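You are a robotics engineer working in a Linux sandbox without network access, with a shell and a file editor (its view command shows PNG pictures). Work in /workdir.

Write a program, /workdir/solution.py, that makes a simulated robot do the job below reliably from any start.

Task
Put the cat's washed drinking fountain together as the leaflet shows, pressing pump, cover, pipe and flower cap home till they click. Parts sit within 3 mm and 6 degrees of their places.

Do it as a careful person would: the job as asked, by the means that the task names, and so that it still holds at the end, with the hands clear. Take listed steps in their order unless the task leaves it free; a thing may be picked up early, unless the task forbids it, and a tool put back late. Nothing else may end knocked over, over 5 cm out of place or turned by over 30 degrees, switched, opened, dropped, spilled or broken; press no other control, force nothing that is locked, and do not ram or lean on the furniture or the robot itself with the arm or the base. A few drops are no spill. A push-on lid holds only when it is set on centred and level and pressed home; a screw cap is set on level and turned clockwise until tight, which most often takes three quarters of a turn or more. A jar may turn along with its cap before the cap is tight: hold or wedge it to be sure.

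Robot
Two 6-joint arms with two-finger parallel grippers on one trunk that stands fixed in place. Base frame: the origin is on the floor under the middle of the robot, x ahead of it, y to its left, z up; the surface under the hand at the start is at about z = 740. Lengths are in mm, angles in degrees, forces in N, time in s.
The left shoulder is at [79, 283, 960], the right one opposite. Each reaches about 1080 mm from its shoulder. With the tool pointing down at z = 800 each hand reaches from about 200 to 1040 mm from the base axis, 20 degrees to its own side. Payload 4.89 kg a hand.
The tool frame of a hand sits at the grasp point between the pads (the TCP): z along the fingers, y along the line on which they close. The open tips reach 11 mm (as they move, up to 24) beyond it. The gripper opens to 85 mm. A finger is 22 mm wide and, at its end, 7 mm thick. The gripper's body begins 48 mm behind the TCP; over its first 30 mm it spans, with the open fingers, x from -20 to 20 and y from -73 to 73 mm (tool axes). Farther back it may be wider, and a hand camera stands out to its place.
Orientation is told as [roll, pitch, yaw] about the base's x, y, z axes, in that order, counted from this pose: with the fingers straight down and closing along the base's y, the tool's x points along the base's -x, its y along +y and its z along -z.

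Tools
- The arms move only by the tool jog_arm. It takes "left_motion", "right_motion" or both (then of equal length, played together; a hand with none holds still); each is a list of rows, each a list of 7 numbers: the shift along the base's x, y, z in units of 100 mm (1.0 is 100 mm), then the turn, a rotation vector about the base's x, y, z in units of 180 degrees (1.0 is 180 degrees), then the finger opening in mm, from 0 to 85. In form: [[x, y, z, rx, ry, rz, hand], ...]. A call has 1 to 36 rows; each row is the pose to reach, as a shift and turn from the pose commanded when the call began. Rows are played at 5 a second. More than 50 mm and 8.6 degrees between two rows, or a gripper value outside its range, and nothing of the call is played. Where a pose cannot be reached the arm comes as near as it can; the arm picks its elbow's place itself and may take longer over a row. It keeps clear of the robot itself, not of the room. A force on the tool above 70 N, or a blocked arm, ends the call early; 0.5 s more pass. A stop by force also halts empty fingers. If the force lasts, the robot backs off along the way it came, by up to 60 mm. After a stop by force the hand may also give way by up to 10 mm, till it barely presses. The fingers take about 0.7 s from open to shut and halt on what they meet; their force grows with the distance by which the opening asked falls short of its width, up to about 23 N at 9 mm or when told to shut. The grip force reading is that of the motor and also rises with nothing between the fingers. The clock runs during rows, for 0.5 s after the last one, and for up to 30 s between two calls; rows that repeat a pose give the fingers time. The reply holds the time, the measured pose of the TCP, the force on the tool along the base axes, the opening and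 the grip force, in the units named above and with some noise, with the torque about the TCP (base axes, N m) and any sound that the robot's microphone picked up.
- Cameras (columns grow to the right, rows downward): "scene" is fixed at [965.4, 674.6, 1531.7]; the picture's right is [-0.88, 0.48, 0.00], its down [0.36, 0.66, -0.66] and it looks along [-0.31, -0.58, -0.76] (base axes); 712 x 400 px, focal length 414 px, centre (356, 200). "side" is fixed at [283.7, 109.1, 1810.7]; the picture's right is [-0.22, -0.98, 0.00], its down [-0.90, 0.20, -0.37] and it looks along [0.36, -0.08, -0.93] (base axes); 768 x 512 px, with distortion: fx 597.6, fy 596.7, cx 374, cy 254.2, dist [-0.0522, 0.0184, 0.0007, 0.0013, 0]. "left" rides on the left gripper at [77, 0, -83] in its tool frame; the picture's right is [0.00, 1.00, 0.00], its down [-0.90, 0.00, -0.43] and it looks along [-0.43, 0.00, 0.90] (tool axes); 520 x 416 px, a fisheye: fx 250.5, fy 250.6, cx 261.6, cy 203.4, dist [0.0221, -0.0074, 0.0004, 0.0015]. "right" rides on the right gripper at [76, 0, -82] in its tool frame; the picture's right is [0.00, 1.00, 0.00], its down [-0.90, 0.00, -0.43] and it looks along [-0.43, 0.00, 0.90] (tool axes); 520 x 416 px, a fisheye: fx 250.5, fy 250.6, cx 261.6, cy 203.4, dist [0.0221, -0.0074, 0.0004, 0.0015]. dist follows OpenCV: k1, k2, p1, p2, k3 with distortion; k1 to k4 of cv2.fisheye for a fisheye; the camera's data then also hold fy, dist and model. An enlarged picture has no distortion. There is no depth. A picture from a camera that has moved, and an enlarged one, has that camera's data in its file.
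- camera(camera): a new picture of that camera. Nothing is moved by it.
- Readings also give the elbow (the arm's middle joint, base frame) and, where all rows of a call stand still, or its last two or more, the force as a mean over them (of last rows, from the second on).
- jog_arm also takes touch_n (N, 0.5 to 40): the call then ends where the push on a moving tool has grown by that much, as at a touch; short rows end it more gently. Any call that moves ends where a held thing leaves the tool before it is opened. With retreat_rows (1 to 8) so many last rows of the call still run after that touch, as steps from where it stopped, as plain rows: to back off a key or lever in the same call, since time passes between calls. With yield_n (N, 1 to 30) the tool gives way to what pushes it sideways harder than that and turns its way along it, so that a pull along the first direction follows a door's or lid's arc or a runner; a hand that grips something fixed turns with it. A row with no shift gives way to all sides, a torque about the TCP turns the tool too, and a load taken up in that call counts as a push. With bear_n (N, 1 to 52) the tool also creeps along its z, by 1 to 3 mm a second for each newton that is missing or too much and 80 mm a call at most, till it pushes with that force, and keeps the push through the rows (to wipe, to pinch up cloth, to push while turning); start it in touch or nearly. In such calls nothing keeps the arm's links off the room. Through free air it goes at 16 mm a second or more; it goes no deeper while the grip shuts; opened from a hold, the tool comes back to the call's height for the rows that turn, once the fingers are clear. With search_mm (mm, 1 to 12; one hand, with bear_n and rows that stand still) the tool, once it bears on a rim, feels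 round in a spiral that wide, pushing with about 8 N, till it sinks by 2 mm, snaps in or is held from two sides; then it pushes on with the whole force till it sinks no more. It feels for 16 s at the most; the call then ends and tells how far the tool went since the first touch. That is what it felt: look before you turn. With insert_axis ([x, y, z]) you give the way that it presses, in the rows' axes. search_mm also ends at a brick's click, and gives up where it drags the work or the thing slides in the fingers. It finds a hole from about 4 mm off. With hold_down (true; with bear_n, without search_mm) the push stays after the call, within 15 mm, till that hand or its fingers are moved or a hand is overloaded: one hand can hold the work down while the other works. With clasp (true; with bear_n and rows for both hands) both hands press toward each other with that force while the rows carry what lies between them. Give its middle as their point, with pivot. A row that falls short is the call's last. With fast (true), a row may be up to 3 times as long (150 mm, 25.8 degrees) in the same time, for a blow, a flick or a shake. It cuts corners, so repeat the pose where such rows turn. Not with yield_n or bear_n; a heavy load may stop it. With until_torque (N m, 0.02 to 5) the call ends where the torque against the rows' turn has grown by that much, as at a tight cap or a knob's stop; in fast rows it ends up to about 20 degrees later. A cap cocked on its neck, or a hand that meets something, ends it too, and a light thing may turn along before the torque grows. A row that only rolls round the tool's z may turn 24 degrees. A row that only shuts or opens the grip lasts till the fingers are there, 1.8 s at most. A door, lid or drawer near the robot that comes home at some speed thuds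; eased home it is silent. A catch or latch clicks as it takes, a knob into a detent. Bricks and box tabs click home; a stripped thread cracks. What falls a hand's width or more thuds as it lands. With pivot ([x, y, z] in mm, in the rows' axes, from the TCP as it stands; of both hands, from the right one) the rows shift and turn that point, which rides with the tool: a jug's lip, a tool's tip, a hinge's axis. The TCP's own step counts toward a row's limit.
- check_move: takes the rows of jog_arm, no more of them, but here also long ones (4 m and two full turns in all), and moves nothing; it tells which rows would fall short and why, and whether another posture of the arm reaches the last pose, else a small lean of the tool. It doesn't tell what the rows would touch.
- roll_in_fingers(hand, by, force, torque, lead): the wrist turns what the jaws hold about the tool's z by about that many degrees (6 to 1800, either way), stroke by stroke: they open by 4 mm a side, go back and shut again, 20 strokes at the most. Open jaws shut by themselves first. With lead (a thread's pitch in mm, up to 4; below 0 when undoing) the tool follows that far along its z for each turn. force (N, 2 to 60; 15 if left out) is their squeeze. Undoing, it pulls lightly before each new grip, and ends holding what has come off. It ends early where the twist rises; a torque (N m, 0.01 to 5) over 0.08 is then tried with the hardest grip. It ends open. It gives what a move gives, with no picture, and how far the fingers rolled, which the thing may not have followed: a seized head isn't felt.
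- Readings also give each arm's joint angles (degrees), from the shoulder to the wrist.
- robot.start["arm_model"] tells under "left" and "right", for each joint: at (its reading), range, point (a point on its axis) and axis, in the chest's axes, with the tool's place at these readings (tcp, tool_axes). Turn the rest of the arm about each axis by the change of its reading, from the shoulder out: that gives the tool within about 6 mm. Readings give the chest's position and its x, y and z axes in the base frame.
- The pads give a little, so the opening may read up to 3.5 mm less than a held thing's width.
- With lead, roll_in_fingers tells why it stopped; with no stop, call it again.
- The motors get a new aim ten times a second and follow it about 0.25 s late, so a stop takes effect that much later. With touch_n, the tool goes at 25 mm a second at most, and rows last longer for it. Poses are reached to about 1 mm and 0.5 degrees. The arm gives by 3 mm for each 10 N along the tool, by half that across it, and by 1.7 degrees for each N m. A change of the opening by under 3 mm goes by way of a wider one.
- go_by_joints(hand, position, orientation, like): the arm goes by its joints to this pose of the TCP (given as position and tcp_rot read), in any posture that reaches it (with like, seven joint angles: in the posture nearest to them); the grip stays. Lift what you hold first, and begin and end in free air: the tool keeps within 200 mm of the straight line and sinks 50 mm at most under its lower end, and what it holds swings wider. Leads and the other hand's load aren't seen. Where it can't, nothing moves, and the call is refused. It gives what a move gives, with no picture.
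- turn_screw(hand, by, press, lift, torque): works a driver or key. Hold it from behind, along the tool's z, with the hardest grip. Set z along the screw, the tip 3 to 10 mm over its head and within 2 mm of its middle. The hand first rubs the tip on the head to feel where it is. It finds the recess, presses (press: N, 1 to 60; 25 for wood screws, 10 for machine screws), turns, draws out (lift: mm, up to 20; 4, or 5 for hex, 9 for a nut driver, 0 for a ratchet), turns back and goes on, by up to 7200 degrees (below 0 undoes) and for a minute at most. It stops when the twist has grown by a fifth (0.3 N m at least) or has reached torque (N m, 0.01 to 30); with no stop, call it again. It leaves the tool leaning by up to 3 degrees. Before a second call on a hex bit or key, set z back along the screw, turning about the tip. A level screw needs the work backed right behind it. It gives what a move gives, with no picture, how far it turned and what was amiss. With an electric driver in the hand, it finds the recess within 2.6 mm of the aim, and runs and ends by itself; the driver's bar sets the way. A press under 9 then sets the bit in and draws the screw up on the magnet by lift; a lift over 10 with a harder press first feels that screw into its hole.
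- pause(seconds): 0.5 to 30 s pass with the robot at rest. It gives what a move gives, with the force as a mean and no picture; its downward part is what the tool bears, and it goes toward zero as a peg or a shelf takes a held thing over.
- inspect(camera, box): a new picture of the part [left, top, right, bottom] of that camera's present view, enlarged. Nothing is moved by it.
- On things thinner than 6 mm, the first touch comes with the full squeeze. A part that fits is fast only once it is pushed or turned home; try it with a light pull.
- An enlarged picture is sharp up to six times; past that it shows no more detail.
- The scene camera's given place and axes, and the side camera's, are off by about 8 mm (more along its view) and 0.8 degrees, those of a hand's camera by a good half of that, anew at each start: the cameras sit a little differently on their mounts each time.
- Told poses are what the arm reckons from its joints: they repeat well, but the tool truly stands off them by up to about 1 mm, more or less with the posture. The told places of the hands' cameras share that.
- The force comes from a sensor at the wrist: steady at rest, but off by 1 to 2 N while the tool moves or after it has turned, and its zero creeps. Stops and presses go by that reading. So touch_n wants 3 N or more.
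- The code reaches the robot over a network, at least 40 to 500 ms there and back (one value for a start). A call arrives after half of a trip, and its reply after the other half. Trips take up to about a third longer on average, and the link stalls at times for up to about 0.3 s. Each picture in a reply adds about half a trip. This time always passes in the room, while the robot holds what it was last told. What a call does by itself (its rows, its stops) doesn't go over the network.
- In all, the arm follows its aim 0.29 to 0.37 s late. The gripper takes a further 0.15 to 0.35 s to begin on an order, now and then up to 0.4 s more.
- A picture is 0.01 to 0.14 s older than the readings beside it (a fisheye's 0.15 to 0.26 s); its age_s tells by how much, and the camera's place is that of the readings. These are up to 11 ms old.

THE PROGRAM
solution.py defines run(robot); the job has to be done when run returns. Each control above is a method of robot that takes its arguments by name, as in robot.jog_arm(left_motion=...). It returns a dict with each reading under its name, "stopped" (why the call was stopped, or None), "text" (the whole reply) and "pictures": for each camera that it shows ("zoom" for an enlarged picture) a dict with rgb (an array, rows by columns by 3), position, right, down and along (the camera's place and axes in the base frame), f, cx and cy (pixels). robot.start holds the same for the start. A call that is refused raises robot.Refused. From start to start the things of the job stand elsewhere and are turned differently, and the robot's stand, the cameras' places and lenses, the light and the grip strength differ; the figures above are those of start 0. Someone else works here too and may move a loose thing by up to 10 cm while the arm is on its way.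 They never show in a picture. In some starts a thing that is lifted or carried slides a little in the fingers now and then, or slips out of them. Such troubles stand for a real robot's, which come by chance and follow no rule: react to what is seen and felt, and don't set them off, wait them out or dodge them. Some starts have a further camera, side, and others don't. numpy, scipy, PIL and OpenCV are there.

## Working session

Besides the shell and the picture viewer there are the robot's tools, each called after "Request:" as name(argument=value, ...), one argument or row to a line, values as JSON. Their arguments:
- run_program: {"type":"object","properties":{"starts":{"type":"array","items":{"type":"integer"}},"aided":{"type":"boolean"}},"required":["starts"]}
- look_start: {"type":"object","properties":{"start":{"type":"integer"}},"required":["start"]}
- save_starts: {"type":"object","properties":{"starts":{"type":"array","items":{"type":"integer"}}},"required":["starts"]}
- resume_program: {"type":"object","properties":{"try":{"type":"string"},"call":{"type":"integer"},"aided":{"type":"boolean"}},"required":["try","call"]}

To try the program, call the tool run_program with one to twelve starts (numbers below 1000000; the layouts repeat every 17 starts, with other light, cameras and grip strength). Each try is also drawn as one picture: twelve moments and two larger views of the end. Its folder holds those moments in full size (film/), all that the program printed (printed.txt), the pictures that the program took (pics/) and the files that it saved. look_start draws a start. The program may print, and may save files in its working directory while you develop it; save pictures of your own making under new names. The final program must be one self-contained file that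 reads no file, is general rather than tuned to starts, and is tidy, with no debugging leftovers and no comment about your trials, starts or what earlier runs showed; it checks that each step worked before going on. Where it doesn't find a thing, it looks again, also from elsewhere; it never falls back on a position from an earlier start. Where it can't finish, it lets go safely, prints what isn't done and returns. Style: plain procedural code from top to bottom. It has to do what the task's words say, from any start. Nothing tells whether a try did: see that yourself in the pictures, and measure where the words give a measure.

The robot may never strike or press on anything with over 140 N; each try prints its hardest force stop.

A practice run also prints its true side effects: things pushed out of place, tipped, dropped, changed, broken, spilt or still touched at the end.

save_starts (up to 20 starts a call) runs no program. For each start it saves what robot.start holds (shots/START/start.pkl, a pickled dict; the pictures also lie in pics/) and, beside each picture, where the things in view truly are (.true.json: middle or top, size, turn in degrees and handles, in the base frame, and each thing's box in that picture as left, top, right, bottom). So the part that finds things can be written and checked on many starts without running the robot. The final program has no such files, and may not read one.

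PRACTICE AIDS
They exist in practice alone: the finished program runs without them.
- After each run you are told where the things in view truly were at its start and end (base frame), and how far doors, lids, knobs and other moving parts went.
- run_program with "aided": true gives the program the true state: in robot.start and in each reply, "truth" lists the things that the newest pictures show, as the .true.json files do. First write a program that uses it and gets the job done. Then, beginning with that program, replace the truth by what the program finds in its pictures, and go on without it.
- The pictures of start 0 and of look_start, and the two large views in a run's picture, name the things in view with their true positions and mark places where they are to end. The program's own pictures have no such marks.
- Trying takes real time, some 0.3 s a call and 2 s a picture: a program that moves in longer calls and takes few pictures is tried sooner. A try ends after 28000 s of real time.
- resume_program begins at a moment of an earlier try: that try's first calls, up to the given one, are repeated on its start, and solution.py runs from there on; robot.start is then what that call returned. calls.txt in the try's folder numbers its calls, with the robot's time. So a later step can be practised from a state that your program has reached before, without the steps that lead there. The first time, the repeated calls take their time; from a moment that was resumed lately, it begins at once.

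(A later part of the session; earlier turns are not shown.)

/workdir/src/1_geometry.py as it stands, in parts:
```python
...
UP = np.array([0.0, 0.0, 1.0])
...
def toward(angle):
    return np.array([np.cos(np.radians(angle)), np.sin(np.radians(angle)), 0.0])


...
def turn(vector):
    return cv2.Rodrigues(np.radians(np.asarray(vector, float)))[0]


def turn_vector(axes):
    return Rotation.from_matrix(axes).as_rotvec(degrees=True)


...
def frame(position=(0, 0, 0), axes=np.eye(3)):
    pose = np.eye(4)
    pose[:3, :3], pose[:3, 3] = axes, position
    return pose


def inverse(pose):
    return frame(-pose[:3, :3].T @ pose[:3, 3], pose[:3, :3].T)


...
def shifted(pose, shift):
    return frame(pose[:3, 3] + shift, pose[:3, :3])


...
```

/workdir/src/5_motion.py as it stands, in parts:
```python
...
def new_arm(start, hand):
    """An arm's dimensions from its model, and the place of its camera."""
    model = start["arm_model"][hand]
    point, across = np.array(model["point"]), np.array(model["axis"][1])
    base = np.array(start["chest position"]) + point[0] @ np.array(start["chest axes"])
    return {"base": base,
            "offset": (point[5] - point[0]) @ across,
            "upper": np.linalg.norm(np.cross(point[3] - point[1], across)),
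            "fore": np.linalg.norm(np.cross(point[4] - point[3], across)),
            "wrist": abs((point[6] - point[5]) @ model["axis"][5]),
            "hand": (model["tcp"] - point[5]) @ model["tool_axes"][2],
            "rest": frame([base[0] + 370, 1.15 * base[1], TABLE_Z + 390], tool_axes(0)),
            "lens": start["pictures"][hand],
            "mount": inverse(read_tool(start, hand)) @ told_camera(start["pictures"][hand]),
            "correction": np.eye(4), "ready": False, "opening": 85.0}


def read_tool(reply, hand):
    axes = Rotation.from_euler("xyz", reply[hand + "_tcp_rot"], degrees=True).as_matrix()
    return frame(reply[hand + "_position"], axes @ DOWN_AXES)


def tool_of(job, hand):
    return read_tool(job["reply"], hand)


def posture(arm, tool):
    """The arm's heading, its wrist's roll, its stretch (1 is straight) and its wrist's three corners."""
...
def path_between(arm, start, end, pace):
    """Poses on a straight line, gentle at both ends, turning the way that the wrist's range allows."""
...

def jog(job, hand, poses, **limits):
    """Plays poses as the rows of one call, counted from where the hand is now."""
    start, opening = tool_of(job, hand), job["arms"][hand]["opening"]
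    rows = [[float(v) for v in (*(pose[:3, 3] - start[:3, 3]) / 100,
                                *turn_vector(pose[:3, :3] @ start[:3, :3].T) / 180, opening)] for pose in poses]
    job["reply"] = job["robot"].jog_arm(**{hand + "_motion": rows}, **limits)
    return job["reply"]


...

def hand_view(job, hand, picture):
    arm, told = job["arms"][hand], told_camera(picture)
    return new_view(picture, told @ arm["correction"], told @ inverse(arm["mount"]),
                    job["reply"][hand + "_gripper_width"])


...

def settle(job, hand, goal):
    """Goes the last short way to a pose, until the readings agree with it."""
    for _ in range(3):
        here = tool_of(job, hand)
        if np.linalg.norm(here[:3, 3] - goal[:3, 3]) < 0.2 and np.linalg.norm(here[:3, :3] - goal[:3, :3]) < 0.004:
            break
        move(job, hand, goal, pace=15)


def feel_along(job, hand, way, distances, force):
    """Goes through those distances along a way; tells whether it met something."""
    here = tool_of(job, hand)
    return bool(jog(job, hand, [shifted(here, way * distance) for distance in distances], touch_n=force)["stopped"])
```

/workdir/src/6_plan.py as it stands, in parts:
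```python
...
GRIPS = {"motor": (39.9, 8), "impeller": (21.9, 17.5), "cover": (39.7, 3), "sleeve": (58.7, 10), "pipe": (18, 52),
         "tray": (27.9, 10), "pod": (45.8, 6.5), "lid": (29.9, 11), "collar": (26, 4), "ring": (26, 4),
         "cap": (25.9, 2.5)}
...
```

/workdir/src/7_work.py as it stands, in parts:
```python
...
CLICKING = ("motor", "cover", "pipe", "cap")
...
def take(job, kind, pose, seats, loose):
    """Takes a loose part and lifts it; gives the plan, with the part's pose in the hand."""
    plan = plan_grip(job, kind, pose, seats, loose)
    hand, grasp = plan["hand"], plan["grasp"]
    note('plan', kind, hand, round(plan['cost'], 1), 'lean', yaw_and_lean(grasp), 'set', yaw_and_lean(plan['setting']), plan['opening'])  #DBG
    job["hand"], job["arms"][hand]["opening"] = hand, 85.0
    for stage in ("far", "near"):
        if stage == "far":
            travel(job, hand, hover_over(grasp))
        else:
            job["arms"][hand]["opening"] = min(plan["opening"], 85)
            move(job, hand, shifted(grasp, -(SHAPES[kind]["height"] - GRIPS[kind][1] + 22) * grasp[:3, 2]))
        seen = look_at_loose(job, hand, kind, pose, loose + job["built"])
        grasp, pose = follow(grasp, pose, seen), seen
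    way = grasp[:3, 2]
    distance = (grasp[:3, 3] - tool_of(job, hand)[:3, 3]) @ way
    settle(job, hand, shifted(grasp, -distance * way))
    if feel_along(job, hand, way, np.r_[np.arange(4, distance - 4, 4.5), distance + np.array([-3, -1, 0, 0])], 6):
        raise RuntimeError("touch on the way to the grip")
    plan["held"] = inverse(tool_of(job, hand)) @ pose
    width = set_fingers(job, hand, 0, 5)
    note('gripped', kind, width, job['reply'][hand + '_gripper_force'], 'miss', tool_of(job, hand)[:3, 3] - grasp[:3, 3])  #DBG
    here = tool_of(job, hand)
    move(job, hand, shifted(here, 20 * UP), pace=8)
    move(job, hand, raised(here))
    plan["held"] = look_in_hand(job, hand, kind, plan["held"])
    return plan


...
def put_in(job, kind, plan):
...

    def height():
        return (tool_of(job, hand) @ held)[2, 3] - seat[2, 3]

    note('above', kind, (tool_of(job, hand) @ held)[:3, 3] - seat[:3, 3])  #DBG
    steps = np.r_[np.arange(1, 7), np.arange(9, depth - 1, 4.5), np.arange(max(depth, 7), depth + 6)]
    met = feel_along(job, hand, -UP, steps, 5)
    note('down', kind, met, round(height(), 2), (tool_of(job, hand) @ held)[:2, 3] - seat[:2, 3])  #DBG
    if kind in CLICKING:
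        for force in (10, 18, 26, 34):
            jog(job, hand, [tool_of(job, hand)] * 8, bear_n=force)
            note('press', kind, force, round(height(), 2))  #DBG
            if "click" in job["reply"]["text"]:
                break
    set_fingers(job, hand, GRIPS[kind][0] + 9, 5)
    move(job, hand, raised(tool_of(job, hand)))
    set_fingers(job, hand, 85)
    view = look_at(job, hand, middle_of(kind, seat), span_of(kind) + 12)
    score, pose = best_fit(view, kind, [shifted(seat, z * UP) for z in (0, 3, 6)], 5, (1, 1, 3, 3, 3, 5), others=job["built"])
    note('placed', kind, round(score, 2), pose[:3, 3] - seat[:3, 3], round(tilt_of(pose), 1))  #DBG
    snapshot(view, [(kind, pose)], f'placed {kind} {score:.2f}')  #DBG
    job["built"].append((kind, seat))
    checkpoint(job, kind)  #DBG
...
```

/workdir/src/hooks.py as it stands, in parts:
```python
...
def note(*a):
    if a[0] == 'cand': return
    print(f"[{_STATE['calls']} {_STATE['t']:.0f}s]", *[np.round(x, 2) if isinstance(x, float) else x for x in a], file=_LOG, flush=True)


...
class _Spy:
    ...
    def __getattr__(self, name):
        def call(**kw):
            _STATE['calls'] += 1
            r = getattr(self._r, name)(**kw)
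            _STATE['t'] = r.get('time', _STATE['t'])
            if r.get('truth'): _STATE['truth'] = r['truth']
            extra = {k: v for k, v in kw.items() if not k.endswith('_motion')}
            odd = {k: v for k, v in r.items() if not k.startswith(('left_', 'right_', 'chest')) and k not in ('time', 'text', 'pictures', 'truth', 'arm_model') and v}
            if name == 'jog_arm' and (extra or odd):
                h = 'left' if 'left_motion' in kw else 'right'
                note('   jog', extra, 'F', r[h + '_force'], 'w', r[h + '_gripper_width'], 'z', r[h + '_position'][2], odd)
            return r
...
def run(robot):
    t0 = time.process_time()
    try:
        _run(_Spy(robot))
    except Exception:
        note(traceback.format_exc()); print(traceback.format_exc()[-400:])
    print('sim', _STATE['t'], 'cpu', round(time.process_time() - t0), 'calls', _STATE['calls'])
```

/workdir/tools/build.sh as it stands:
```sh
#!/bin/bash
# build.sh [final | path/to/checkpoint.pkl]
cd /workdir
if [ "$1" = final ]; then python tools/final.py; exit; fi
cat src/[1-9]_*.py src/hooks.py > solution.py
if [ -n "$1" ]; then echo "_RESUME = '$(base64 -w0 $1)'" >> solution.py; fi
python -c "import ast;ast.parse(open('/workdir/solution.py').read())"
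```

Request:
run_program(
  starts=[0,15],
  aided=true,
)

```text
start 0: the program ran to its end; ended at 124 s after 61 calls; force stops 0; side effects: none; picture: runs/006_start0/film.png
truly, at the start (base frame, mm): pump impeller middle [651.0, 184.0, 765.0], turned 81.0 degrees; foam sleeve middle [440.0, -43.0, 767.0], turned -100.0 degrees; filter tray middle [858.0, 95.0, 761.0], turned 159.0 degrees; carbon filter pod middle [677.0, 252.0, 755.0], turned 39.0 degrees; carbon filter pod middle [839.0, 392.0, 747.0], turned -130.0 degrees; carbon filter pod middle [325.0, -157.0, 759.0], turned 143.0 degrees; fountain lid middle [541.0, -202.0, 765.0], turned -135.0 degrees; leaf collar middle [916.0, 287.0, 756.0], turned 65.0 degrees; petal ring middle [399.0, -277.0, 759.0], turned -99.0 degrees; pump motor middle [711.0, 162.0, 765.0], turned -83.0 degrees; pump cover middle [536.0, 102.0, 762.0], turned 146.0 degrees; riser pipe middle [398.0, -119.0, 794.0], turned -135.0 degrees; flower cap middle [618.0, 130.0, 760.0], turned 47.0 degrees; fountain bowl middle [684.0, -55.0, 788.0], turned -135.0 degrees; fountain parts board middle [647.0, -18.0, 754.0], turned -135.0 degrees
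truly, at the end (base frame, mm): pump impeller middle [651.0, 184.0, 765.0], turned 81.0 degrees; foam sleeve middle [440.0, -43.0, 767.0], turned -100.0 degrees; filter tray middle [859.0, 95.0, 761.0], turned 159.0 degrees; carbon filter pod middle [677.0, 252.0, 755.0], turned 39.0 degrees; carbon filter pod middle [839.0, 392.0, 747.0], turned -130.0 degrees; carbon filter pod middle [325.0, -157.0, 759.0], turned 143.0 degrees; fountain lid middle [541.0, -202.0, 765.0], turned -135.0 degrees; leaf collar middle [916.0, 287.0, 756.0], turned 65.0 degrees; petal ring middle [400.0, -277.0, 759.0], turned -99.0 degrees; pump motor middle [684.0, -55.0, 771.0], turned -96.0 degrees; pump cover middle [536.0, 102.0, 762.0], turned 146.0 degrees; riser pipe middle [398.0, -119.0, 794.0], turned -135.0 degrees; flower cap middle [618.0, 130.0, 760.0], turned 47.0 degrees; fountain bowl middle [684.0, -55.0, 788.0], turned -135.0 degrees; fountain parts board middle [647.0, -18.0, 754.0], turned -135.0 degrees; cat fountain leaflet middle [950.0, -143.0, 873.0], turned -138.0 degrees
b, kind), job["loose"]))
    ~~~~~~^^^^^^^^^^^^^^^^^^^^^^^^^^^^^^^^^^^^^^^^^^^^^^^^^^^^^^^^^^^^^^^^^^^^^^
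  File "solution.py", line 1189, in put_in
    move(job, hand, raised(tool_of(job, hand)))
    ~~~~^^^^^^^^^^^^^^^^^^^^^^^^^^^^^^^^^^^^^^^
  File "solution.py", line 770, in move
    raise RuntimeError(f"the {hand} arm fell short of its pose")
RuntimeError: the left arm fell short of its pose

sim 124.2 cpu 30 calls 61

start 15: the program ran to its end; ended at 125 s after 61 calls; force stops 0; side effects: none; picture: runs/006_start15/film.png
truly, at the start (base frame, mm): pump impeller middle [542.0, 85.0, 765.0], turned -172.0 degrees; foam sleeve middle [395.0, -76.0, 767.0], turned 27.0 degrees; filter tray middle [805.0, 39.0, 761.0], turned -143.0 degrees; carbon filter pod middle [845.0, 324.0, 747.0], turned -100.0 degrees; carbon filter pod middle [471.0, 52.0, 754.0], turned 131.0 degrees; carbon filter pod middle [250.0, -231.0, 759.0], turned 53.0 degrees; fountain lid middle [506.0, -237.0, 765.0], turned -135.0 degrees; leaf collar middle [781.0, 242.0, 759.0], turned 150.0 degrees; petal ring middle [400.0, -371.0, 759.0], turned 178.0 degrees; pump motor middle [694.0, 123.0, 765.0], turned -135.0 degrees; pump cover middle [501.0, -18.0, 765.0], turned -138.0 degrees; riser pipe middle [362.0, -154.0, 794.0], turned -135.0 degrees; flower cap middle [592.0, 66.0, 760.0], turned 26.0 degrees; fountain bowl middle [648.0, -90.0, 788.0], turned -135.0 degrees; fountain parts board middle [612.0, -53.0, 754.0], turned -135.0 degrees; cat fountain leaflet middle [885.0, -184.0, 873.0], turned -135.0 degrees
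truly, at the end (base frame, mm): pump impeller middle [542.0, 85.0, 765.0], turned -172.0 degrees; foam sleeve middle [395.0, -76.0, 767.0], turned 27.0 degrees; filter tray middle [805.0, 39.0, 761.0], turned -143.0 degrees; carbon filter pod middle [845.0, 324.0, 747.0], turned -100.0 degrees; carbon filter pod middle [471.0, 52.0, 754.0], turned 131.0 degrees; carbon filter pod middle [250.0, -231.0, 759.0], turned 53.0 degrees; fountain lid middle [506.0, -237.0, 765.0], turned -135.0 degrees; leaf collar middle [781.0, 242.0, 759.0], turned 150.0 degrees; petal ring middle [400.0, -371.0, 759.0], turned 178.0 degrees; pump motor middle [650.0, -87.0, 771.0], turned -150.0 degrees; pump cover middle [501.0, -18.0, 765.0], turned -138.0 degrees; riser pipe middle [362.0, -154.0, 794.0], turned -135.0 degrees; flower cap middle [592.0, 66.0, 760.0], turned 26.0 degrees; fountain bowl middle [650.0, -87.0, 788.0], turned -135.0 degrees; fountain parts board middle [612.0, -53.0, 754.0], turned -135.0 degrees; cat fountain leaflet middle [885.0, -184.0, 873.0], turned -135.0 degrees
b, kind), job["loose"]))
    ~~~~~~^^^^^^^^^^^^^^^^^^^^^^^^^^^^^^^^^^^^^^^^^^^^^^^^^^^^^^^^^^^^^^^^^^^^^^
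  File "solution.py", line 1189, in put_in
    move(job, hand, raised(tool_of(job, hand)))
    ~~~~^^^^^^^^^^^^^^^^^^^^^^^^^^^^^^^^^^^^^^^
  File "solution.py", line 770, in move
    raise RuntimeError(f"the {hand} arm fell short of its pose")
RuntimeError: the left arm fell short of its pose

sim 124.8 cpu 30 calls 61
```

```bash
cd /workdir
wc -l solution.py; grep -v found runs/006_start0/log.txt; grep -v found runs/006_start15/log.txt | head -30; tail -8 runs/006_start0/calls.txt | cut -c1-300
```

```text
1280 solution.py
[1 2s]    jog {} F [-0.2, -0.6, -0.3] w 85.1 z 1130.3 {"left joints allow a turn about the tool's z of": [140.0, -200.0]}
[2 5s]    jog {} F [2.1, -0.6, 2.2] w 85.1 z 976.3 {"right joints allow a turn about the tool's z of": [90.0, -250.0]}
[4 10s]    jog {} F [-0.7, 1.0, -1.7] w 85.1 z 965.6 {"right joints allow a turn about the tool's z of": [180.0, -160.0]}
[6 13s]    jog {} F [-0.5, -0.3, 0.9] w 85.1 z 960.6 {"right joints allow a turn about the tool's z of": [160.0, -180.0]}
[8 17s]    jog {} F [-3.4, 1.0, -2.4] w 85.1 z 976.0 {"right joints allow a turn about the tool's z of": [250.0, -90.0]}
[9 17s] calibrated right [ -2.    -1.63 -11.46] [ 0.   -0.06  0.04] [683.47 -54.92 752.26] 0.63
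[10 21s]    jog {} F [-1.2, 1.0, -0.1] w 85.1 z 1086.4 {"right joints allow a turn about the tool's z of": [170.0, -170.0]}
[12 24s]    jog {} F [-1.2, 0.2, 0.3] w 85.1 z 1056.2 {"right joints allow a turn about the tool's z of": [170.0, -170.0]}
[17 28s]    jog {} F [-0.7, 0.7, -0.2] w 85.1 z 1056.2 {"right joints allow a turn about the tool's z of": [170.0, -170.0]}
[22 32s]    jog {} F [0.5, 0.3, 0.3] w 85.1 z 1130.1 {"right joints allow a turn about the tool's z of": [200.0, -140.0]}
[23 36s]    jog {} F [2.4, -0.1, 1.2] w 85.1 z 974.9 {"left joints allow a turn about the tool's z of": [90.0, -250.0]}
[25 40s]    jog {} F [1.7, -0.2, 0.4] w 85.1 z 964.4 {"left joints allow a turn about the tool's z of": [180.0, -160.0]}
[27 43s]    jog {} F [0.2, -0.2, 0.6] w 85.1 z 961.1 {"left joints allow a turn about the tool's z of": [160.0, -180.0]}
[29 48s]    jog {} F [-1.0, 0.0, -0.7] w 85.1 z 975.7 {"left joints allow a turn about the tool's z of": [250.0, -90.0]}
[30 48s] calibrated left [-1.14 -2.69  7.79] [ 0.27  0.25 -0.04] [683.72 -56.56 753.6 ] 0.6
[31 51s]    jog {} F [0.0, -0.4, -0.1] w 85.1 z 1055.2 {"left joints allow a turn about the tool's z of": [170.0, -170.0]}
[35 51s] checkpoint survey
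[35 51s]   truth fountain bowl [684.0, -55.0, 788.0] [752.0, 824.0] tilt 0 yaw -135.0 bowl [684.0, -55.0, 788.0]
[35 51s] plan motor left 8.8 lean (np.float64(-15.001077203717871), array([-0.66,  0.49,  0.  ])) set (np.float64(-30.128514617395883), array([-0.,  0.,  0.])) 53.9
[36 79s]    jog {} F [0.4, 0.3, 0.5] w 85.1 z 940.4 {"left joints allow a turn about the tool's z of": [170.0, -180.0]}
[37 79s] loose motor 0.83 [711.43 160.74 753.07] 0.0
[38 81s]    jog {} F [0.4, -0.4, 0.4] w 54.4 z 823.1 {"left joints allow a turn about the tool's z of": [170.0, -180.0]}
[39 81s] loose motor 0.84 [712.13 160.67 753.07] 0.1
[40 83s]    jog {} F [-0.1, -0.2, 0.3] w 54.4 z 823.4 {"left joints allow a turn about the tool's z of": [170.0, -180.0]}
[41 85s]    jog {} F [0.4, -0.1, 0.2] w 54.4 z 823.3 {"left joints allow a turn about the tool's z of": [170.0, -180.0]}
[42 86s]    jog {} F [-0.2, -0.4, 0.2] w 54.4 z 823.1 {"left joints allow a turn about the tool's z of": [170.0, -180.0]}
[43 89s]    jog {'touch_n': 6} F [0.2, 0.4, 0.3] w 54.4 z 783.9 {"left joints allow a turn about the tool's z of": [170.0, -180.0]}
[44 92s]    jog {} F [0.1, 0.2, 2.8] w 39.7 z 784.0 {"left joints allow a turn about the tool's z of": [170.0, -180.0]}
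[44 92s] gripped motor 39.7 22.7 miss [-0.1   0.22  0.4 ]
[45 94s]    jog {} F [-0.4, 0.2, -0.8] w 39.7 z 803.5 {"left joints allow a turn about the tool's z of": [170.0, -180.0]}
[46 95s]    jog {} F [0.2, 0.3, -0.6] w 39.7 z 939.9 {"left joints allow a turn about the tool's z of": [170.0, -180.0]}
[47 95s] held motor 0.83 [ 0.05 -0.44 31.16] moved [ 0.32 -0.26  0.33] [-0.12 -0.12  0.  ]
[48 99s]    jog {} F [0.4, 0.2, 0.0] w 39.7 z 881.9 {"left joints allow a turn about the tool's z of": [170.0, -180.0]}
[49 99s] sight bowl 0.53 [0.35 0.35 0.14] [684.06 -56.21 753.74]
[50 102s]    jog {} F [0.5, 0.1, 0.2] w 39.7 z 812.9 {"left joints allow a turn about the tool's z of": [170.0, -170.0]}
[51 102s] held motor 0.84 [ 0.04 -0.48 31.17] moved [-0.01 -0.03  0.01] [ 0.04 -0.01  0.  ]
[52 104s]    jog {} F [0.2, 0.0, -0.1] w 39.7 z 797.5 {"left joints allow a turn about the tool's z of": [170.0, -170.0]}
[53 105s]    jog {} F [0.5, -0.2, -0.3] w 39.7 z 797.4 {"left joints allow a turn about the tool's z of": [170.0, -170.0]}
[54 107s]    jog {} F [0.4, 0.2, -0.4] w 39.7 z 798.2 {"left joints allow a turn about the tool's z of": [170.0, -170.0]}
[54 107s] above motor [ 0.5  -0.39  7.29]
[55 110s]    jog {'touch_n': 5} F [-1.5, 0.7, -1.3] w 39.7 z 790.0 {'stopped': "stopped in row 9 (left hand): the force on the tool changed by as much as was asked; the commanded pose now lies on the row's line, as far along as the tool got", "left joints allow a turn about the tool's z of": [170.0, -170.0], 'heard': 'snap', 'stopped in row 9 (left hand)': "the force on the tool changed by as much as was asked; the commanded pose now lies on the row's line, as far along as the tool got"}
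[55 110s] down motor True -0.91 [-0.25 -0.18]
[56 112s]    jog {'bear_n': 10} F [-3.6, 1.8, 9.7] w 39.7 z 789.9 {"left joints allow a turn about the tool's z of": [170.0, -170.0]}
[56 112s] press motor 10 -1.01
[57 114s]    jog {'bear_n': 18} F [-5.9, 3.5, 17.2] w 39.7 z 788.4 {"left joints allow a turn about the tool's z of": [170.0, -170.0]}
[57 114s] press motor 18 -2.51
[58 117s]    jog {'bear_n': 26} F [-5.8, 3.3, 24.9] w 40.0 z 787.3 {"left joints allow a turn about the tool's z of": [170.0, -170.0]}
[58 117s] press motor 26 -3.61
[59 119s]    jog {'bear_n': 34} F [-8.8, 2.6, 33.1] w 40.0 z 787.1 {"left joints allow a turn about the tool's z of": [170.0, -170.0]}
[59 119s] press motor 34 -3.81
[60 122s]    jog {} F [-0.1, -0.1, -0.2] w 48.6 z 787.1 {"left joints allow a turn about the tool's z of": [170.0, -170.0]}
[61 124s]    jog {} F [0.0, 0.1, -0.1] w 48.6 z 921.8 {"left joints allow a turn about the tool's z of": [170.0, -170.0]}
[61 124s] Traceback (most recent call last):
  File "solution.py", line 1277, in run
    _run(_Spy(robot))
    ~~~~^^^^^^^^^^^^^
  File "solution.py", line 1207, in run
    put_in(job, kind, take(job, kind, pose, seats_for(job, kind), job["loose"]))
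    ~~~~~~^^^^^^^^^^^^^^^^^^^^^^^^^^^^^^^^^^^^^^^^^^^^^^^^^^^^^^^^^^^^^^^^^^^^^^
  File "solution.py", line 1189, in put_in
    move(job, hand, raised(tool_of(job, hand)))
    ~~~~^^^^^^^^^^^^^^^^^^^^^^^^^^^^^^^^^^^^^^^
  File "solution.py", line 770, in move
    raise RuntimeError(f"the {hand} arm fell short of its pose")
RuntimeError: the left arm fell short of its pose

[1 3s]    jog {} F [0.3, -0.3, -0.2] w 85.3 z 1129.7 {"left joints allow a turn about the tool's z of": [140.0, -200.0]}
[2 6s]    jog {} F [-0.6, -2.3, -0.3] w 85.3 z 975.2 {"right joints allow a turn about the tool's z of": [90.0, -250.0]}
[4 10s]    jog {} F [-0.3, 1.0, -0.1] w 85.3 z 964.3 {"right joints allow a turn about the tool's z of": [180.0, -160.0]}
[6 13s]    jog {} F [1.0, 0.2, 0.0] w 85.3 z 960.2 {"right joints allow a turn about the tool's z of": [160.0, -190.0]}
[8 17s]    jog {} F [0.3, 3.0, 0.0] w 85.3 z 976.0 {"right joints allow a turn about the tool's z of": [250.0, -90.0]}
[9 17s] calibrated right [ 3.14 -1.61 -0.29] [ 0.19  0.24 -0.26] [648.17 -89.56 752.61] 0.54
[10 21s]    jog {} F [0.9, 0.4, -0.1] w 85.3 z 1084.3 {"right joints allow a turn about the tool's z of": [170.0, -170.0]}
[12 24s]    jog {} F [-0.1, 0.3, 0.2] w 85.3 z 1055.8 {"right joints allow a turn about the tool's z of": [170.0, -170.0]}
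[17 28s]    jog {} F [0.5, 0.4, 0.0] w 85.3 z 1055.3 {"right joints allow a turn about the tool's z of": [170.0, -170.0]}
[22 32s]    jog {} F [-0.4, 0.3, 0.0] w 85.3 z 1131.1 {"right joints allow a turn about the tool's z of": [200.0, -140.0]}
[23 36s]    jog {} F [4.7, 1.3, -1.1] w 85.3 z 976.0 {"left joints allow a turn about the tool's z of": [90.0, -250.0]}
[25 40s]    jog {} F [2.5, 0.3, -0.7] w 85.3 z 964.5 {"left joints allow a turn about the tool's z of": [180.0, -160.0]}
[27 43s]    jog {} F [1.2, 1.1, 0.0] w 85.3 z 961.8 {"left joints allow a turn about the tool's z of": [160.0, -180.0]}
[29 47s]    jog {} F [-2.8, -0.5, 0.5] w 85.3 z 975.2 {"left joints allow a turn about the tool's z of": [250.0, -90.0]}
[30 47s] calibrated left [-3.21  1.22 -0.95] [ 0.19  0.19 -0.13] [647.87 -89.6  752.26] 0.61
[31 51s]    jog {} F [0.3, -0.2, 0.0] w 85.3 z 1056.2 {"left joints allow a turn about the tool's z of": [170.0, -170.0]}
[35 51s] checkpoint survey
[35 51s]   truth fountain bowl [648.0, -90.0, 788.0] [752.0, 824.0] tilt 0 yaw -135.0 bowl [648.0, -90.0, 788.0]
[35 51s] plan motor left 8.6 lean (np.float64(-15.000216392684267), array([-0.47,  0.07,  0.  ])) set (np.float64(-30.054898389295726), array([-0.,  0.,  0.])) 53.9
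[36 79s]    jog {} F [0.7, 0.4, 0.3] w 85.3 z 939.7 {"left joints allow a turn about the tool's z of": [170.0, -170.0]}
[37 79s] loose motor 0.79 [693.97 123.09 752.6 ] 0.0
[38 82s]    jog {} F [0.9, 0.6, 0.6] w 54.4 z 823.2 {"left joints allow a turn about the tool's z of": [170.0, -170.0]}
[39 82s] loose motor 0.8 [693.76 123.23 751.69] 0.1
[40 84s]    jog {} F [1.1, 0.7, 0.4] w 54.4 z 823.3 {"left joints allow a turn about the tool's z of": [170.0, -170.0]}
[41 85s]    jog {} F [1.1, 1.1, 0.5] w 54.4 z 823.4 {"left joints allow a turn about the tool's z of": [170.0, -170.0]}
[42 87s]    jog {} F [1.2, 1.1, 0.3] w 54.4 z 823.3 {"left joints allow a turn about the tool's z of": [170.0, -170.0]}
[43 90s]    jog {'touch_n': 6} F [0.1, -0.2, 0.5] w 54.4 z 782.0 {"left joints allow a turn about the tool's z of": [170.0, -170.0]}
[44 92s]    jog {} F [0.3, -0.6, 0.2] w 38.9 z 782.1 {"left joints allow a turn about the tool's z of": [170.0, -170.0]}
[44 92s] gripped motor 38.9 26.0 miss [-0.63 -0.04 -0.13]
[45 94s]    jog {} F [-0.2, 0.0, -1.1] w 38.9 z 802.1 {"left joints allow a turn about the tool's z of": [170.0, -170.0]}
54 106.6 s jog_arm
55 109.5 s jog_arm
56 112.0 s jog_arm
57 114.3 s jog_arm
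58 116.8 s jog_arm
59 119.1 s jog_arm
60 122.2 s jog_arm
61 124.2 s jog_arm
```

```bash
cd /workdir; grep -v found runs/006_start15/log.txt | sed 's/{"left joints allow[^]]*]}*//; s/"left joints allow[^]]*]//' | sed -n 31,60p | cut -c1-200; cat src/[1-5]_*.py > solution.py; cat >> solution.py <<'E'
def run(robot):
    f=open('log.txt','w')
    print(robot.start['text'],file=f)
    def J(rows,**k):
        r=robot.jog_arm(left_motion=[[x/100,y/100,z/100,0,0,0,o] for x,y,z,o in rows],**k); return r
    r=J([(0,0,0,49)]*2); print(r['text'],file=f)
    r=J([(0,0,z,49) for z in (19,57,95,133,152,152)]); print(r['text'],file=f)
    r=J([(0,0,0,49)]*2); print(r['left_position'],file=f)
    for ax in range(3):
        for sgn in (1,-1):
            out=[]
            for i in range(6):
                d=[0,0,0]; d[ax]=0.3*sgn
                r=J([(*d,49)]*2); out.append(r['left_position'])
            print(ax,sgn,out,file=f)
    out=[]
    for i in range(6): r=J([(0,0,0,49)]*2); out.append((r['left_position'],r['left_tcp_rot']))
    print(out,file=f)
    for d in ((10,0,0),(-10,0,0),(0,10,0),(0,-10,0),(0,0,10),(0,0,-10),(0,0,10),(0,0,10),(5,5,10)):
        r=J([(*d,49)]*2+[(0,0,0,49)]*2); print(d,r['left_position'],r['left_tcp_rot'],file=f)
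    for i in range(3): print(robot.pause(seconds=1)['left_position'],file=f)
    f.close()
E
```

```text
[46 96s]    jog {} F [-0.3, -0.7, -0.7] w 38.9 z 940.2 
[47 96s] held motor 0.78 [-0.66  0.78 30.49] moved [-0.17  0.68  0.18] [-0.33 -0.05 -0.  ]
[48 99s]    jog {} F [0.7, -0.3, 0.2] w 38.9 z 882.2 
[49 99s] sight bowl 0.53 [0.05 0.31 0.4 ] [647.92 -89.29 752.66]
[50 102s]    jog {} F [0.1, -0.2, -0.7] w 38.9 z 811.4 
[51 102s] held motor 0.8 [-0.67  0.76 30.53] moved [-0.01 -0.02  0.04] [-0.    0.02 -0.  ]
[52 104s]    jog {} F [0.6, 0.1, -0.3] w 38.9 z 795.3 
[53 106s]    jog {} F [0.7, -0.1, -0.5] w 38.9 z 796.3 
[54 107s]    jog {} F [0.8, -0.1, -0.7] w 38.9 z 796.2 
[54 107s] above motor [0.55 0.59 7.01]
[55 110s]    jog {'touch_n': 5} F [-0.5, 0.5, 2.5] w 38.9 z 788.1 , 'heard': 'snap'}
[55 110s] down motor False -1.09 [0.16 0.28]
[56 112s]    jog {'bear_n': 10} F [-2.1, 1.6, 9.1] w 38.9 z 788.1 
[56 112s] press motor 10 -1.09
[57 115s]    jog {'bear_n': 18} F [-4.5, 2.6, 16.8] w 38.9 z 788.1 
[57 115s] press motor 18 -1.09
[58 117s]    jog {'bear_n': 26} F [-6.8, 4.4, 25.1] w 38.9 z 788.0 
[58 117s] press motor 26 -1.19
[59 120s]    jog {'bear_n': 34} F [-6.0, 4.2, 33.4] w 39.6 z 786.1 
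[59 120s] press motor 34 -3.08
[60 123s]    jog {} F [-0.3, 0.0, -0.5] w 49.3 z 786.2 
[61 125s]    jog {} F [-0.2, 0.4, -0.6] w 49.3 z 923.7 
[61 125s] Traceback (most recent call last):
  File "solution.py", line 1277, in run
    _run(_Spy(robot))
    ~~~~^^^^^^^^^^^^^
  File "solution.py", line 1207, in run
    put_in(job, kind, take(job, kind, pose, seats_for(job, kind), job["loose"]))
    ~~~~~~^^^^^^^^^^^^^^^^^^^^^^^^^^^^^^^^^^^^^^^^^^^^^^^^^^^^^^^^^^^^^^^^^^^^^^
  File "solution.py", line 1189, in put_in
```

Request:
resume_program(
  try="runs/006_start0",
  call=60,
)

```text
start 0: the program ran to its end; ended at 197 s after 57 calls; force stops 0; side effects: none; picture: runs/007_start0/film.png
truly, at the start (base frame, mm): pump impeller middle [651.0, 184.0, 765.0], turned 81.0 degrees; foam sleeve middle [440.0, -43.0, 767.0], turned -100.0 degrees; filter tray middle [858.0, 95.0, 761.0], turned 159.0 degrees; carbon filter pod middle [677.0, 252.0, 755.0], turned 39.0 degrees; carbon filter pod middle [839.0, 392.0, 747.0], turned -130.0 degrees; carbon filter pod middle [325.0, -157.0, 759.0], turned 143.0 degrees; fountain lid middle [541.0, -202.0, 765.0], turned -135.0 degrees; leaf collar middle [916.0, 287.0, 756.0], turned 65.0 degrees; petal ring middle [399.0, -277.0, 759.0], turned -99.0 degrees; pump motor middle [711.0, 162.0, 765.0], turned -83.0 degrees; pump cover middle [536.0, 102.0, 762.0], turned 146.0 degrees; riser pipe middle [398.0, -119.0, 794.0], turned -135.0 degrees; flower cap middle [618.0, 130.0, 760.0], turned 47.0 degrees; fountain bowl middle [684.0, -55.0, 788.0], turned -135.0 degrees; fountain parts board middle [647.0, -18.0, 754.0], turned -135.0 degrees
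truly, at the end (base frame, mm): pump impeller middle [651.0, 184.0, 765.0], turned 81.0 degrees; foam sleeve middle [440.0, -43.0, 767.0], turned -100.0 degrees; filter tray middle [859.0, 95.0, 761.0], turned 159.0 degrees; carbon filter pod middle [677.0, 252.0, 755.0], turned 39.0 degrees; carbon filter pod middle [839.0, 392.0, 747.0], turned -130.0 degrees; carbon filter pod middle [325.0, -157.0, 759.0], turned 143.0 degrees; fountain lid middle [541.0, -202.0, 765.0], turned -135.0 degrees; leaf collar middle [916.0, 287.0, 756.0], turned 65.0 degrees; petal ring middle [400.0, -277.0, 759.0], turned -99.0 degrees; pump motor middle [684.0, -55.0, 771.0], turned -96.0 degrees; pump cover middle [536.0, 102.0, 762.0], turned 146.0 degrees; riser pipe middle [398.0, -119.0, 794.0], turned -135.0 degrees; flower cap middle [618.0, 130.0, 760.0], turned 47.0 degrees; fountain bowl middle [684.0, -55.0, 788.0], turned -135.0 degrees; fountain parts board middle [647.0, -18.0, 754.0], turned -135.0 degrees; cat fountain leaflet middle [950.0, -143.0, 873.0], turned -138.0 degrees
```

```bash
cd /workdir; cat runs/007_start0/log.txt
```

```text
time: 122.2
left_position: [685.6, -57.1, 787.1]
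left_tcp_rot: [0.1, 0.2, -30.1]
left_force: [-0.1, -0.1, -0.2]
left_mean force: [-0.12, -0.08, -0.23]
left_moment: [0.02, -0.03, -0.01]
left_gripper_width: 48.6
left_gripper_force: 0.0
left_joint angles: [27.5, 51.9, 0.0, 67.5, 119.3, 90.1, -2.5]
left_elbow: [352.8, 259.0, 1221.9]
right_position: [429.8, -483.7, 1130.4]
right_tcp_rot: [0.2, 0.1, 0.3]
right_force: [0.0, 0.1, 0.5]
right_mean force: [0.17, -0.08, 0.15]
right_moment: [-0.02, 0.03, -0.01]
right_gripper_width: 85.1
right_gripper_force: 0.1
right_joint angles: [-30.8, -19.3, 0.0, 107.6, 88.1, 89.9, -31.1]
right_elbow: [-57.1, -341.9, 1361.0]
left joints allow a turn about the tool's z of: [170.0, -170.0]
chest position: [0.0, -0.1, 959.8]
chest axes: [[1.0, 0.0, 0.0], [0.0, 1.0, 0.0], [0.0, 0.0, 1.0]]
time: 123.4
left_position: [685.6, -57.1, 787.1]
left_tcp_rot: [0.1, 0.1, -30.1]
left_force: [-0.3, 0.1, -0.2]
left_mean force: [-0.09, 0.09, -0.27]
left_moment: [-0.02, -0.05, -0.01]
left_gripper_width: 48.6
left_gripper_force: 0.0
left_joint angles: [27.5, 51.9, 0.0, 67.5, 119.3, 90.1, -2.5]
left_elbow: [352.8, 259.0, 1221.9]
right_position: [429.8, -483.7, 1130.4]
right_tcp_rot: [0.2, 0.1, 0.3]
right_force: [0.2, 0.1, 0.9]
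right_mean force: [0.13, 0.08, 0.68]
right_moment: [-0.03, 0.06, 0.0]
right_gripper_width: 85.1
right_gripper_force: 0.1
right_joint angles: [-30.8, -19.3, 0.0, 107.6, 88.1, 89.9, -31.1]
right_elbow: [-57.1, -341.9, 1361.0]
left joints allow a turn about the tool's z of: [170.0, -170.0]
chest position: [0.0, -0.1, 959.8]
chest axes: [[1.0, 0.0, 0.0], [0.0, 1.0, 0.0], [0.0, 0.0, 1.0]]
time: 125.4
left_position: [684.1, -56.2, 921.0]
left_tcp_rot: [0.1, 0.4, -30.1]
left_force: [0.7, -0.2, -0.2]
left_moment: [0.03, 0.1, 0.0]
left_gripper_width: 48.6
left_gripper_force: 0.1
left_joint angles: [27.5, 44.2, 0.0, 60.7, 104.5, 90.1, -2.5]
left_elbow: [320.1, 277.0, 1264.9]
right_position: [429.9, -483.7, 1130.4]
right_tcp_rot: [0.2, 0.1, 0.3]
right_force: [0.7, 0.3, 0.4]
right_moment: [-0.05, 0.13, 0.0]
right_gripper_width: 85.1
right_gripper_force: 0.1
right_joint angles: [-30.8, -19.3, 0.0, 107.6, 88.1, 89.9, -31.1]
right_elbow: [-57.1, -341.9, 1361.0]
left joints allow a turn about the tool's z of: [170.0, -170.0]
chest position: [0.0, -0.1, 959.8]
chest axes: [[1.0, 0.0, 0.0], [0.0, 1.0, 0.0], [0.0, 0.0, 1.0]]
[684.2, -56.1, 920.9]
0 1 [[684.6, -56.4, 921.1], [685.0, -56.5, 920.9], [685.0, -56.5, 920.8], [685.5, -55.6, 921.1], [686.4, -56.1, 921.1], [686.4, -56.1, 921.2]]
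0 -1 [[686.4, -56.1, 921.2], [686.4, -56.1, 921.2], [685.4, -55.5, 920.9], [685.4, -55.5, 920.9], [685.0, -56.4, 921.1], [685.0, -56.4, 921.1]]
1 1 [[684.2, -55.9, 921.0], [684.6, -55.2, 921.3], [684.6, -55.3, 921.3], [684.5, -55.3, 921.3], [684.5, -55.3, 921.3], [684.9, -54.5, 921.4]]
1 -1 [[684.9, -54.5, 921.3], [684.4, -55.5, 921.3], [684.4, -55.5, 921.3], [684.4, -55.5, 921.4], [684.4, -55.5, 921.3], [684.0, -56.0, 921.2]]
2 1 [[684.0, -56.0, 921.3], [684.1, -56.1, 922.3], [684.1, -56.1, 922.2], [684.1, -56.1, 922.3], [684.1, -56.1, 922.3], [684.1, -56.1, 923.2]]
2 -1 [[684.1, -56.1, 923.2], [684.8, -56.6, 922.2], [684.8, -56.6, 922.3], [684.8, -56.6, 922.3], [684.8, -56.6, 922.3], [684.9, -56.6, 921.1]]
[([684.9, -56.6, 921.2], [0.1, 0.4, -30.1]), ([684.9, -56.6, 921.2], [0.1, 0.4, -30.1]), ([684.9, -56.6, 921.2], [0.1, 0.4, -30.1]), ([684.9, -56.6, 921.2], [0.1, 0.4, -30.1]), ([684.9, -56.6, 921.2], [0.1, 0.4, -30.1]), ([684.9, -56.6, 921.2], [0.1, 0.4, -30.1])]
(10, 0, 0) [684.8, -56.4, 921.5] [0.1, 0.4, -30.1]
(-10, 0, 0) [684.5, -56.1, 921.0] [0.0, 0.4, -30.0]
(0, 10, 0) [684.5, -56.1, 921.4] [0.1, 0.4, -30.1]
(0, -10, 0) [684.5, -55.9, 921.5] [0.0, 0.4, -30.0]
(0, 0, 10) [684.5, -56.0, 921.0] [0.1, 0.4, -30.1]
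(0, 0, -10) [684.6, -56.1, 921.2] [0.1, 0.4, -30.1]
(0, 0, 10) [684.6, -56.2, 921.3] [0.1, 0.4, -30.1]
(0, 0, 10) [684.5, -56.2, 921.2] [0.1, 0.4, -30.1]
(5, 5, 10) [684.7, -56.4, 921.2] [0.1, 0.4, -30.1]
[684.8, -56.3, 921.3]
[684.8, -56.3, 921.3]
[684.8, -56.3, 921.3]
```

```bash
cd /workdir
python - <<'E'
s=open('src/5_motion.py').read()
old=s[s.index("def jog("):s.index("def hand_view(")]
new='''def apart(a, b):
    """How far apart two poses are; a degree counts as 2 mm."""
    return max(np.linalg.norm(a[:3, 3] - b[:3, 3]), 2 * np.linalg.norm(turn_vector(a[:3, :3] @ b[:3, :3].T)))


def jog(job, hand, poses, **limits):
    """Plays poses as the rows of one call, and keeps track of the pose that is commanded."""
    arm = job["arms"][hand]
    start, end = arm["aim"], poses[-1]
    rows = [[float(v) for v in (*(pose[:3, 3] - start[:3, 3]) / 100,
                                *turn_vector(pose[:3, :3] @ start[:3, :3].T) / 180, arm["opening"])] for pose in poses]
    job["reply"] = job["robot"].jog_arm(**{hand + "_motion": rows}, **limits)
    here = tool_of(job, hand)
    trust = 1.0 if job["reply"]["stopped"] or apart(here, end) > 2 else 0.3 * (apart(start, end) > 25)
    arm["aim"] = frame(end[:3, 3] + trust * (here[:3, 3] - end[:3, 3]),
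                       turn(trust * turn_vector(here[:3, :3] @ end[:3, :3].T)) @ end[:3, :3])
    return job["reply"]


def move(job, hand, *stops, pace=47):
    """Takes the hand through free air from stop to stop."""
    arm, ahead, shortfalls = job["arms"][hand], list(stops), 0
    while ahead:
        here = arm["aim"]
        legs = [path_between(arm, a, b, pace) for a, b in zip([here] + ahead, ahead)]
        poses = [pose for leg in legs for pose in leg] + [ahead[-1]]
        count = min(len(poses), 36)
        turns = [np.linalg.norm(turn_vector(pose[:3, :3] @ here[:3, :3].T)) for pose in poses[:count]]
        count = next((i for i, degrees in enumerate(turns) if degrees > 170), count)
        if jog(job, hand, poses[:count])["stopped"]:
            raise RuntimeError(f"the {hand} arm was stopped: {job['reply']['stopped']}")
        done = int((np.cumsum([len(leg) for leg in legs]) <= count).sum())
        if apart(tool_of(job, hand), poses[count - 1]) > 5:
            done, shortfalls = min(done, len(ahead) - 1), shortfalls + 1
        if shortfalls > 1:
            raise RuntimeError(f"the {hand} arm fell short of its pose")
        ahead = ahead[done:]


def set_fingers(job, hand, opening, rows=3):
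    job["arms"][hand]["opening"] = float(np.clip(opening, 0, 85))
    return jog(job, hand, [job["arms"][hand]["aim"]] * rows)[hand + "_gripper_width"]


'''
s=s.replace(old,new)
old=s[s.index("def settle("):]
new='''def settle(job, hand, goal):
    """Comes down onto a pose in short hops, since the joints stick at smaller steps, till it is met."""
    aside = 4 * toward(posture(job["arms"][hand], goal)[0] + 90)
    aim = goal
    for _ in range(3):
        over = shifted(aim, 9 * UP + aside)
        path = path_between(job["arms"][hand], job["arms"][hand]["aim"], over, 20)
        jog(job, hand, path + [over, shifted(aim, 3 * UP), aim, aim])
        miss = (goal[:3, 3] - tool_of(job, hand)[:3, 3]) * [1, 1, 0]
        note('settle', miss, turn_vector(goal[:3, :3] @ tool_of(job, hand)[:3, :3].T))  #DBG
        if np.linalg.norm(miss) < 0.4:
            break
        aim = shifted(job["arms"][hand]["aim"], 0.9 * miss)


def feel_along(job, hand, way, distances, force):
    """Goes through those distances along a way; tells whether it met something."""
    start = job["arms"][hand]["aim"]
    return bool(jog(job, hand, [shifted(start, way * distance) for distance in distances], touch_n=force)["stopped"])
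'''
s=s.replace(old,new)
s=s.replace('''"correction": np.eye(4), "ready": False, "opening": 85.0}''','''"correction": np.eye(4), "ready": False, "aim": read_tool(start, hand), "opening": 85.0}''')
open('src/5_motion.py','w').write(s)
s=open('src/7_work.py').read()
old=s[s.index("    way = grasp[:3, 2]\n"):s.index('''    plan["held"] = inverse(tool_of''')]
new='''    way = grasp[:3, 2]
    distance = (grasp[:3, 3] - tool_of(job, hand)[:3, 3]) @ way - 8
    move(job, hand, shifted(grasp, -distance * way))
    if feel_along(job, hand, way, np.r_[np.arange(4, distance - 4, 4.5), distance + np.array([-3, -1, 0, 0])], 6):
        raise RuntimeError("touch on the way to the grip")
'''
s=s.replace(old,new)
old=s[s.index("    if kind in CLICKING:\n"):s.index("    set_fingers(job, hand, GRIPS[kind][0] + 9, 5)")]
new='''    if kind in CLICKING and not job["reply"].get("heard"):
        for force in (10, 20):
            feel_along(job, hand, -UP, np.arange(0.7, 12, 0.7), force)
            note('press', kind, force, round(height(), 2))  #DBG
            if job["reply"].get("heard"):
                break
'''
s=s.replace(old,new)
open('src/7_work.py','w').write(s)
s=open('src/hooks.py').read()
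s=s.replace("not k.startswith(('left_', 'right_', 'chest'))","not k.startswith(('left', 'right', 'chest', 'stopped in'))")
s=s.replace("            if name == 'jog_arm' and (extra or odd):","            if odd.get('stopped'): odd['stopped'] = odd['stopped'][:70]\n            if name == 'jog_arm' and (extra or odd):")
s=s.replace("print(traceback.format_exc()[-400:])","print(traceback.format_exc()[-120:])")
open('src/hooks.py','w').write(s)
E
tools/build.sh; wc -l src/*.py
```

```text
   98 src/1_geometry.py
  159 src/2_shapes.py
  306 src/3_vision.py
  122 src/4_find.py
  178 src/5_motion.py
  116 src/6_plan.py
  249 src/7_work.py
   56 src/base.py
   55 src/collect1.py
   41 src/collect2.py
   72 src/hooks.py
 1452 total
```

Request:
run_program(
  starts=[0,15],
  aided=true,
)

```text
start 0: the program ran to its end; ended at 551 s after 302 calls; force stops 0; side effects: none; picture: runs/008_start0/film.png
truly, at the start (base frame, mm): pump impeller middle [651.0, 184.0, 765.0], turned 81.0 degrees; foam sleeve middle [440.0, -43.0, 767.0], turned -100.0 degrees; filter tray middle [858.0, 95.0, 761.0], turned 159.0 degrees; carbon filter pod middle [677.0, 252.0, 755.0], turned 39.0 degrees; carbon filter pod middle [839.0, 392.0, 747.0], turned -130.0 degrees; carbon filter pod middle [325.0, -157.0, 759.0], turned 143.0 degrees; fountain lid middle [541.0, -202.0, 765.0], turned -135.0 degrees; leaf collar middle [916.0, 287.0, 756.0], turned 65.0 degrees; petal ring middle [399.0, -277.0, 759.0], turned -99.0 degrees; pump motor middle [711.0, 162.0, 765.0], turned -83.0 degrees; pump cover middle [536.0, 102.0, 762.0], turned 146.0 degrees; riser pipe middle [398.0, -119.0, 794.0], turned -135.0 degrees; flower cap middle [618.0, 130.0, 760.0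], turned 47.0 degrees; fountain bowl middle [684.0, -55.0, 788.0], turned -135.0 degrees; fountain parts board middle [647.0, -18.0, 754.0], turned -135.0 degrees
truly, at the end (base frame, mm): pump impeller middle [684.0, -54.0, 779.0], turned 52.0 degrees; foam sleeve middle [684.0, -54.0, 777.0], turned -85.0 degrees; filter tray middle [685.0, -55.0, 813.0], turned 105.0 degrees; carbon filter pod middle [697.0, -11.0, 814.0], turned 159.0 degrees; carbon filter pod middle [641.0, -67.0, 814.0], turned -175.0 degrees; carbon filter pod middle [718.0, -88.0, 814.0], turned 173.0 degrees; fountain lid middle [685.0, -55.0, 831.0], turned -120.0 degrees; leaf collar middle [692.0, -57.0, 851.0], turned -15.0 degrees; petal ring middle [685.0, -54.0, 865.0], turned -75.0 degrees; pump motor middle [684.0, -54.0, 771.0], turned -98.0 degrees; pump cover middle [684.0, -54.0, 795.0], turned 144.0 degrees; riser pipe middle [684.0, -55.0, 839.0], turned -120.0 degrees; flower cap middle [685.0, -55.0, 881.0], turned 31.0 degrees
sim 551.0 cpu 51 calls 302

start 15: the program ran to its end; ended at 369 s after 201 calls; force stops 0; side effects: none; picture: runs/008_start15/film.png
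truly, at the start (base frame, mm): pump impeller middle [542.0, 85.0, 765.0], turned -172.0 degrees; foam sleeve middle [395.0, -76.0, 767.0], turned 27.0 degrees; filter tray middle [805.0, 39.0, 761.0], turned -143.0 degrees; carbon filter pod middle [845.0, 324.0, 747.0], turned -100.0 degrees; carbon filter pod middle [471.0, 52.0, 754.0], turned 131.0 degrees; carbon filter pod middle [250.0, -231.0, 759.0], turned 53.0 degrees; fountain lid middle [506.0, -237.0, 765.0], turned -135.0 degrees; leaf collar middle [781.0, 242.0, 759.0], turned 150.0 degrees; petal ring middle [400.0, -371.0, 759.0], turned 178.0 degrees; pump motor middle [694.0, 123.0, 765.0], turned -135.0 degrees; pump cover middle [501.0, -18.0, 765.0], turned -138.0 degrees; riser pipe middle [362.0, -154.0, 794.0], turned -135.0 degrees; flower cap middle [592.0, 66.0, 760.0], turned 26.0 degrees; fountain bowl middle [648.0, -90.0, 788.0], turned -135.0 degrees; fountain parts board middle [612.0, -53.0, 754.0], turned -135.0 degrees; cat fountain leaflet middle [885.0, -184.0, 873.0], turned -135.0 degrees
truly, at the end (base frame, mm): pump impeller middle [648.0, -90.0, 779.0], turned -179.0 degrees; foam sleeve middle [648.0, -91.0, 777.0], turned 38.0 degrees; filter tray middle [648.0, -90.0, 813.0], turned -135.0 degrees; carbon filter pod middle [660.0, -45.0, 814.0], turned -70.0 degrees; carbon filter pod middle [681.0, -122.0, 814.0], turned 137.0 degrees; carbon filter pod middle [250.0, -231.0, 759.0], turned 53.0 degrees; fountain lid middle [506.0, -237.0, 765.0], turned -135.0 degrees; leaf collar middle [781.0, 242.0, 759.0], turned 150.0 degrees; petal ring middle [400.0, -371.0, 759.0], turned 178.0 degrees; pump motor middle [648.0, -90.0, 771.0], turned -150.0 degrees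; pump cover middle [648.0, -90.0, 794.0], turned -79.0 degrees; riser pipe middle [648.0, -90.0, 838.0], turned -120.0 degrees; flower cap middle [592.0, 66.0, 760.0], turned 26.0 degrees; fountain bowl middle [648.0, -90.0, 788.0], turned -135.0 degrees; fountain parts board middle [612.0, -53.0, 754.0], turned -135.0 degrees; cat fountain leaflet middle [885.0, -184.0, 873.0], turned -135.0 degrees
d, grasp = plan["hand"], plan["grasp"]
                  ~~~~^^^^^^^^
TypeError: 'NoneType' object is not subscriptable

sim 369.0 cpu 44 calls 201
```

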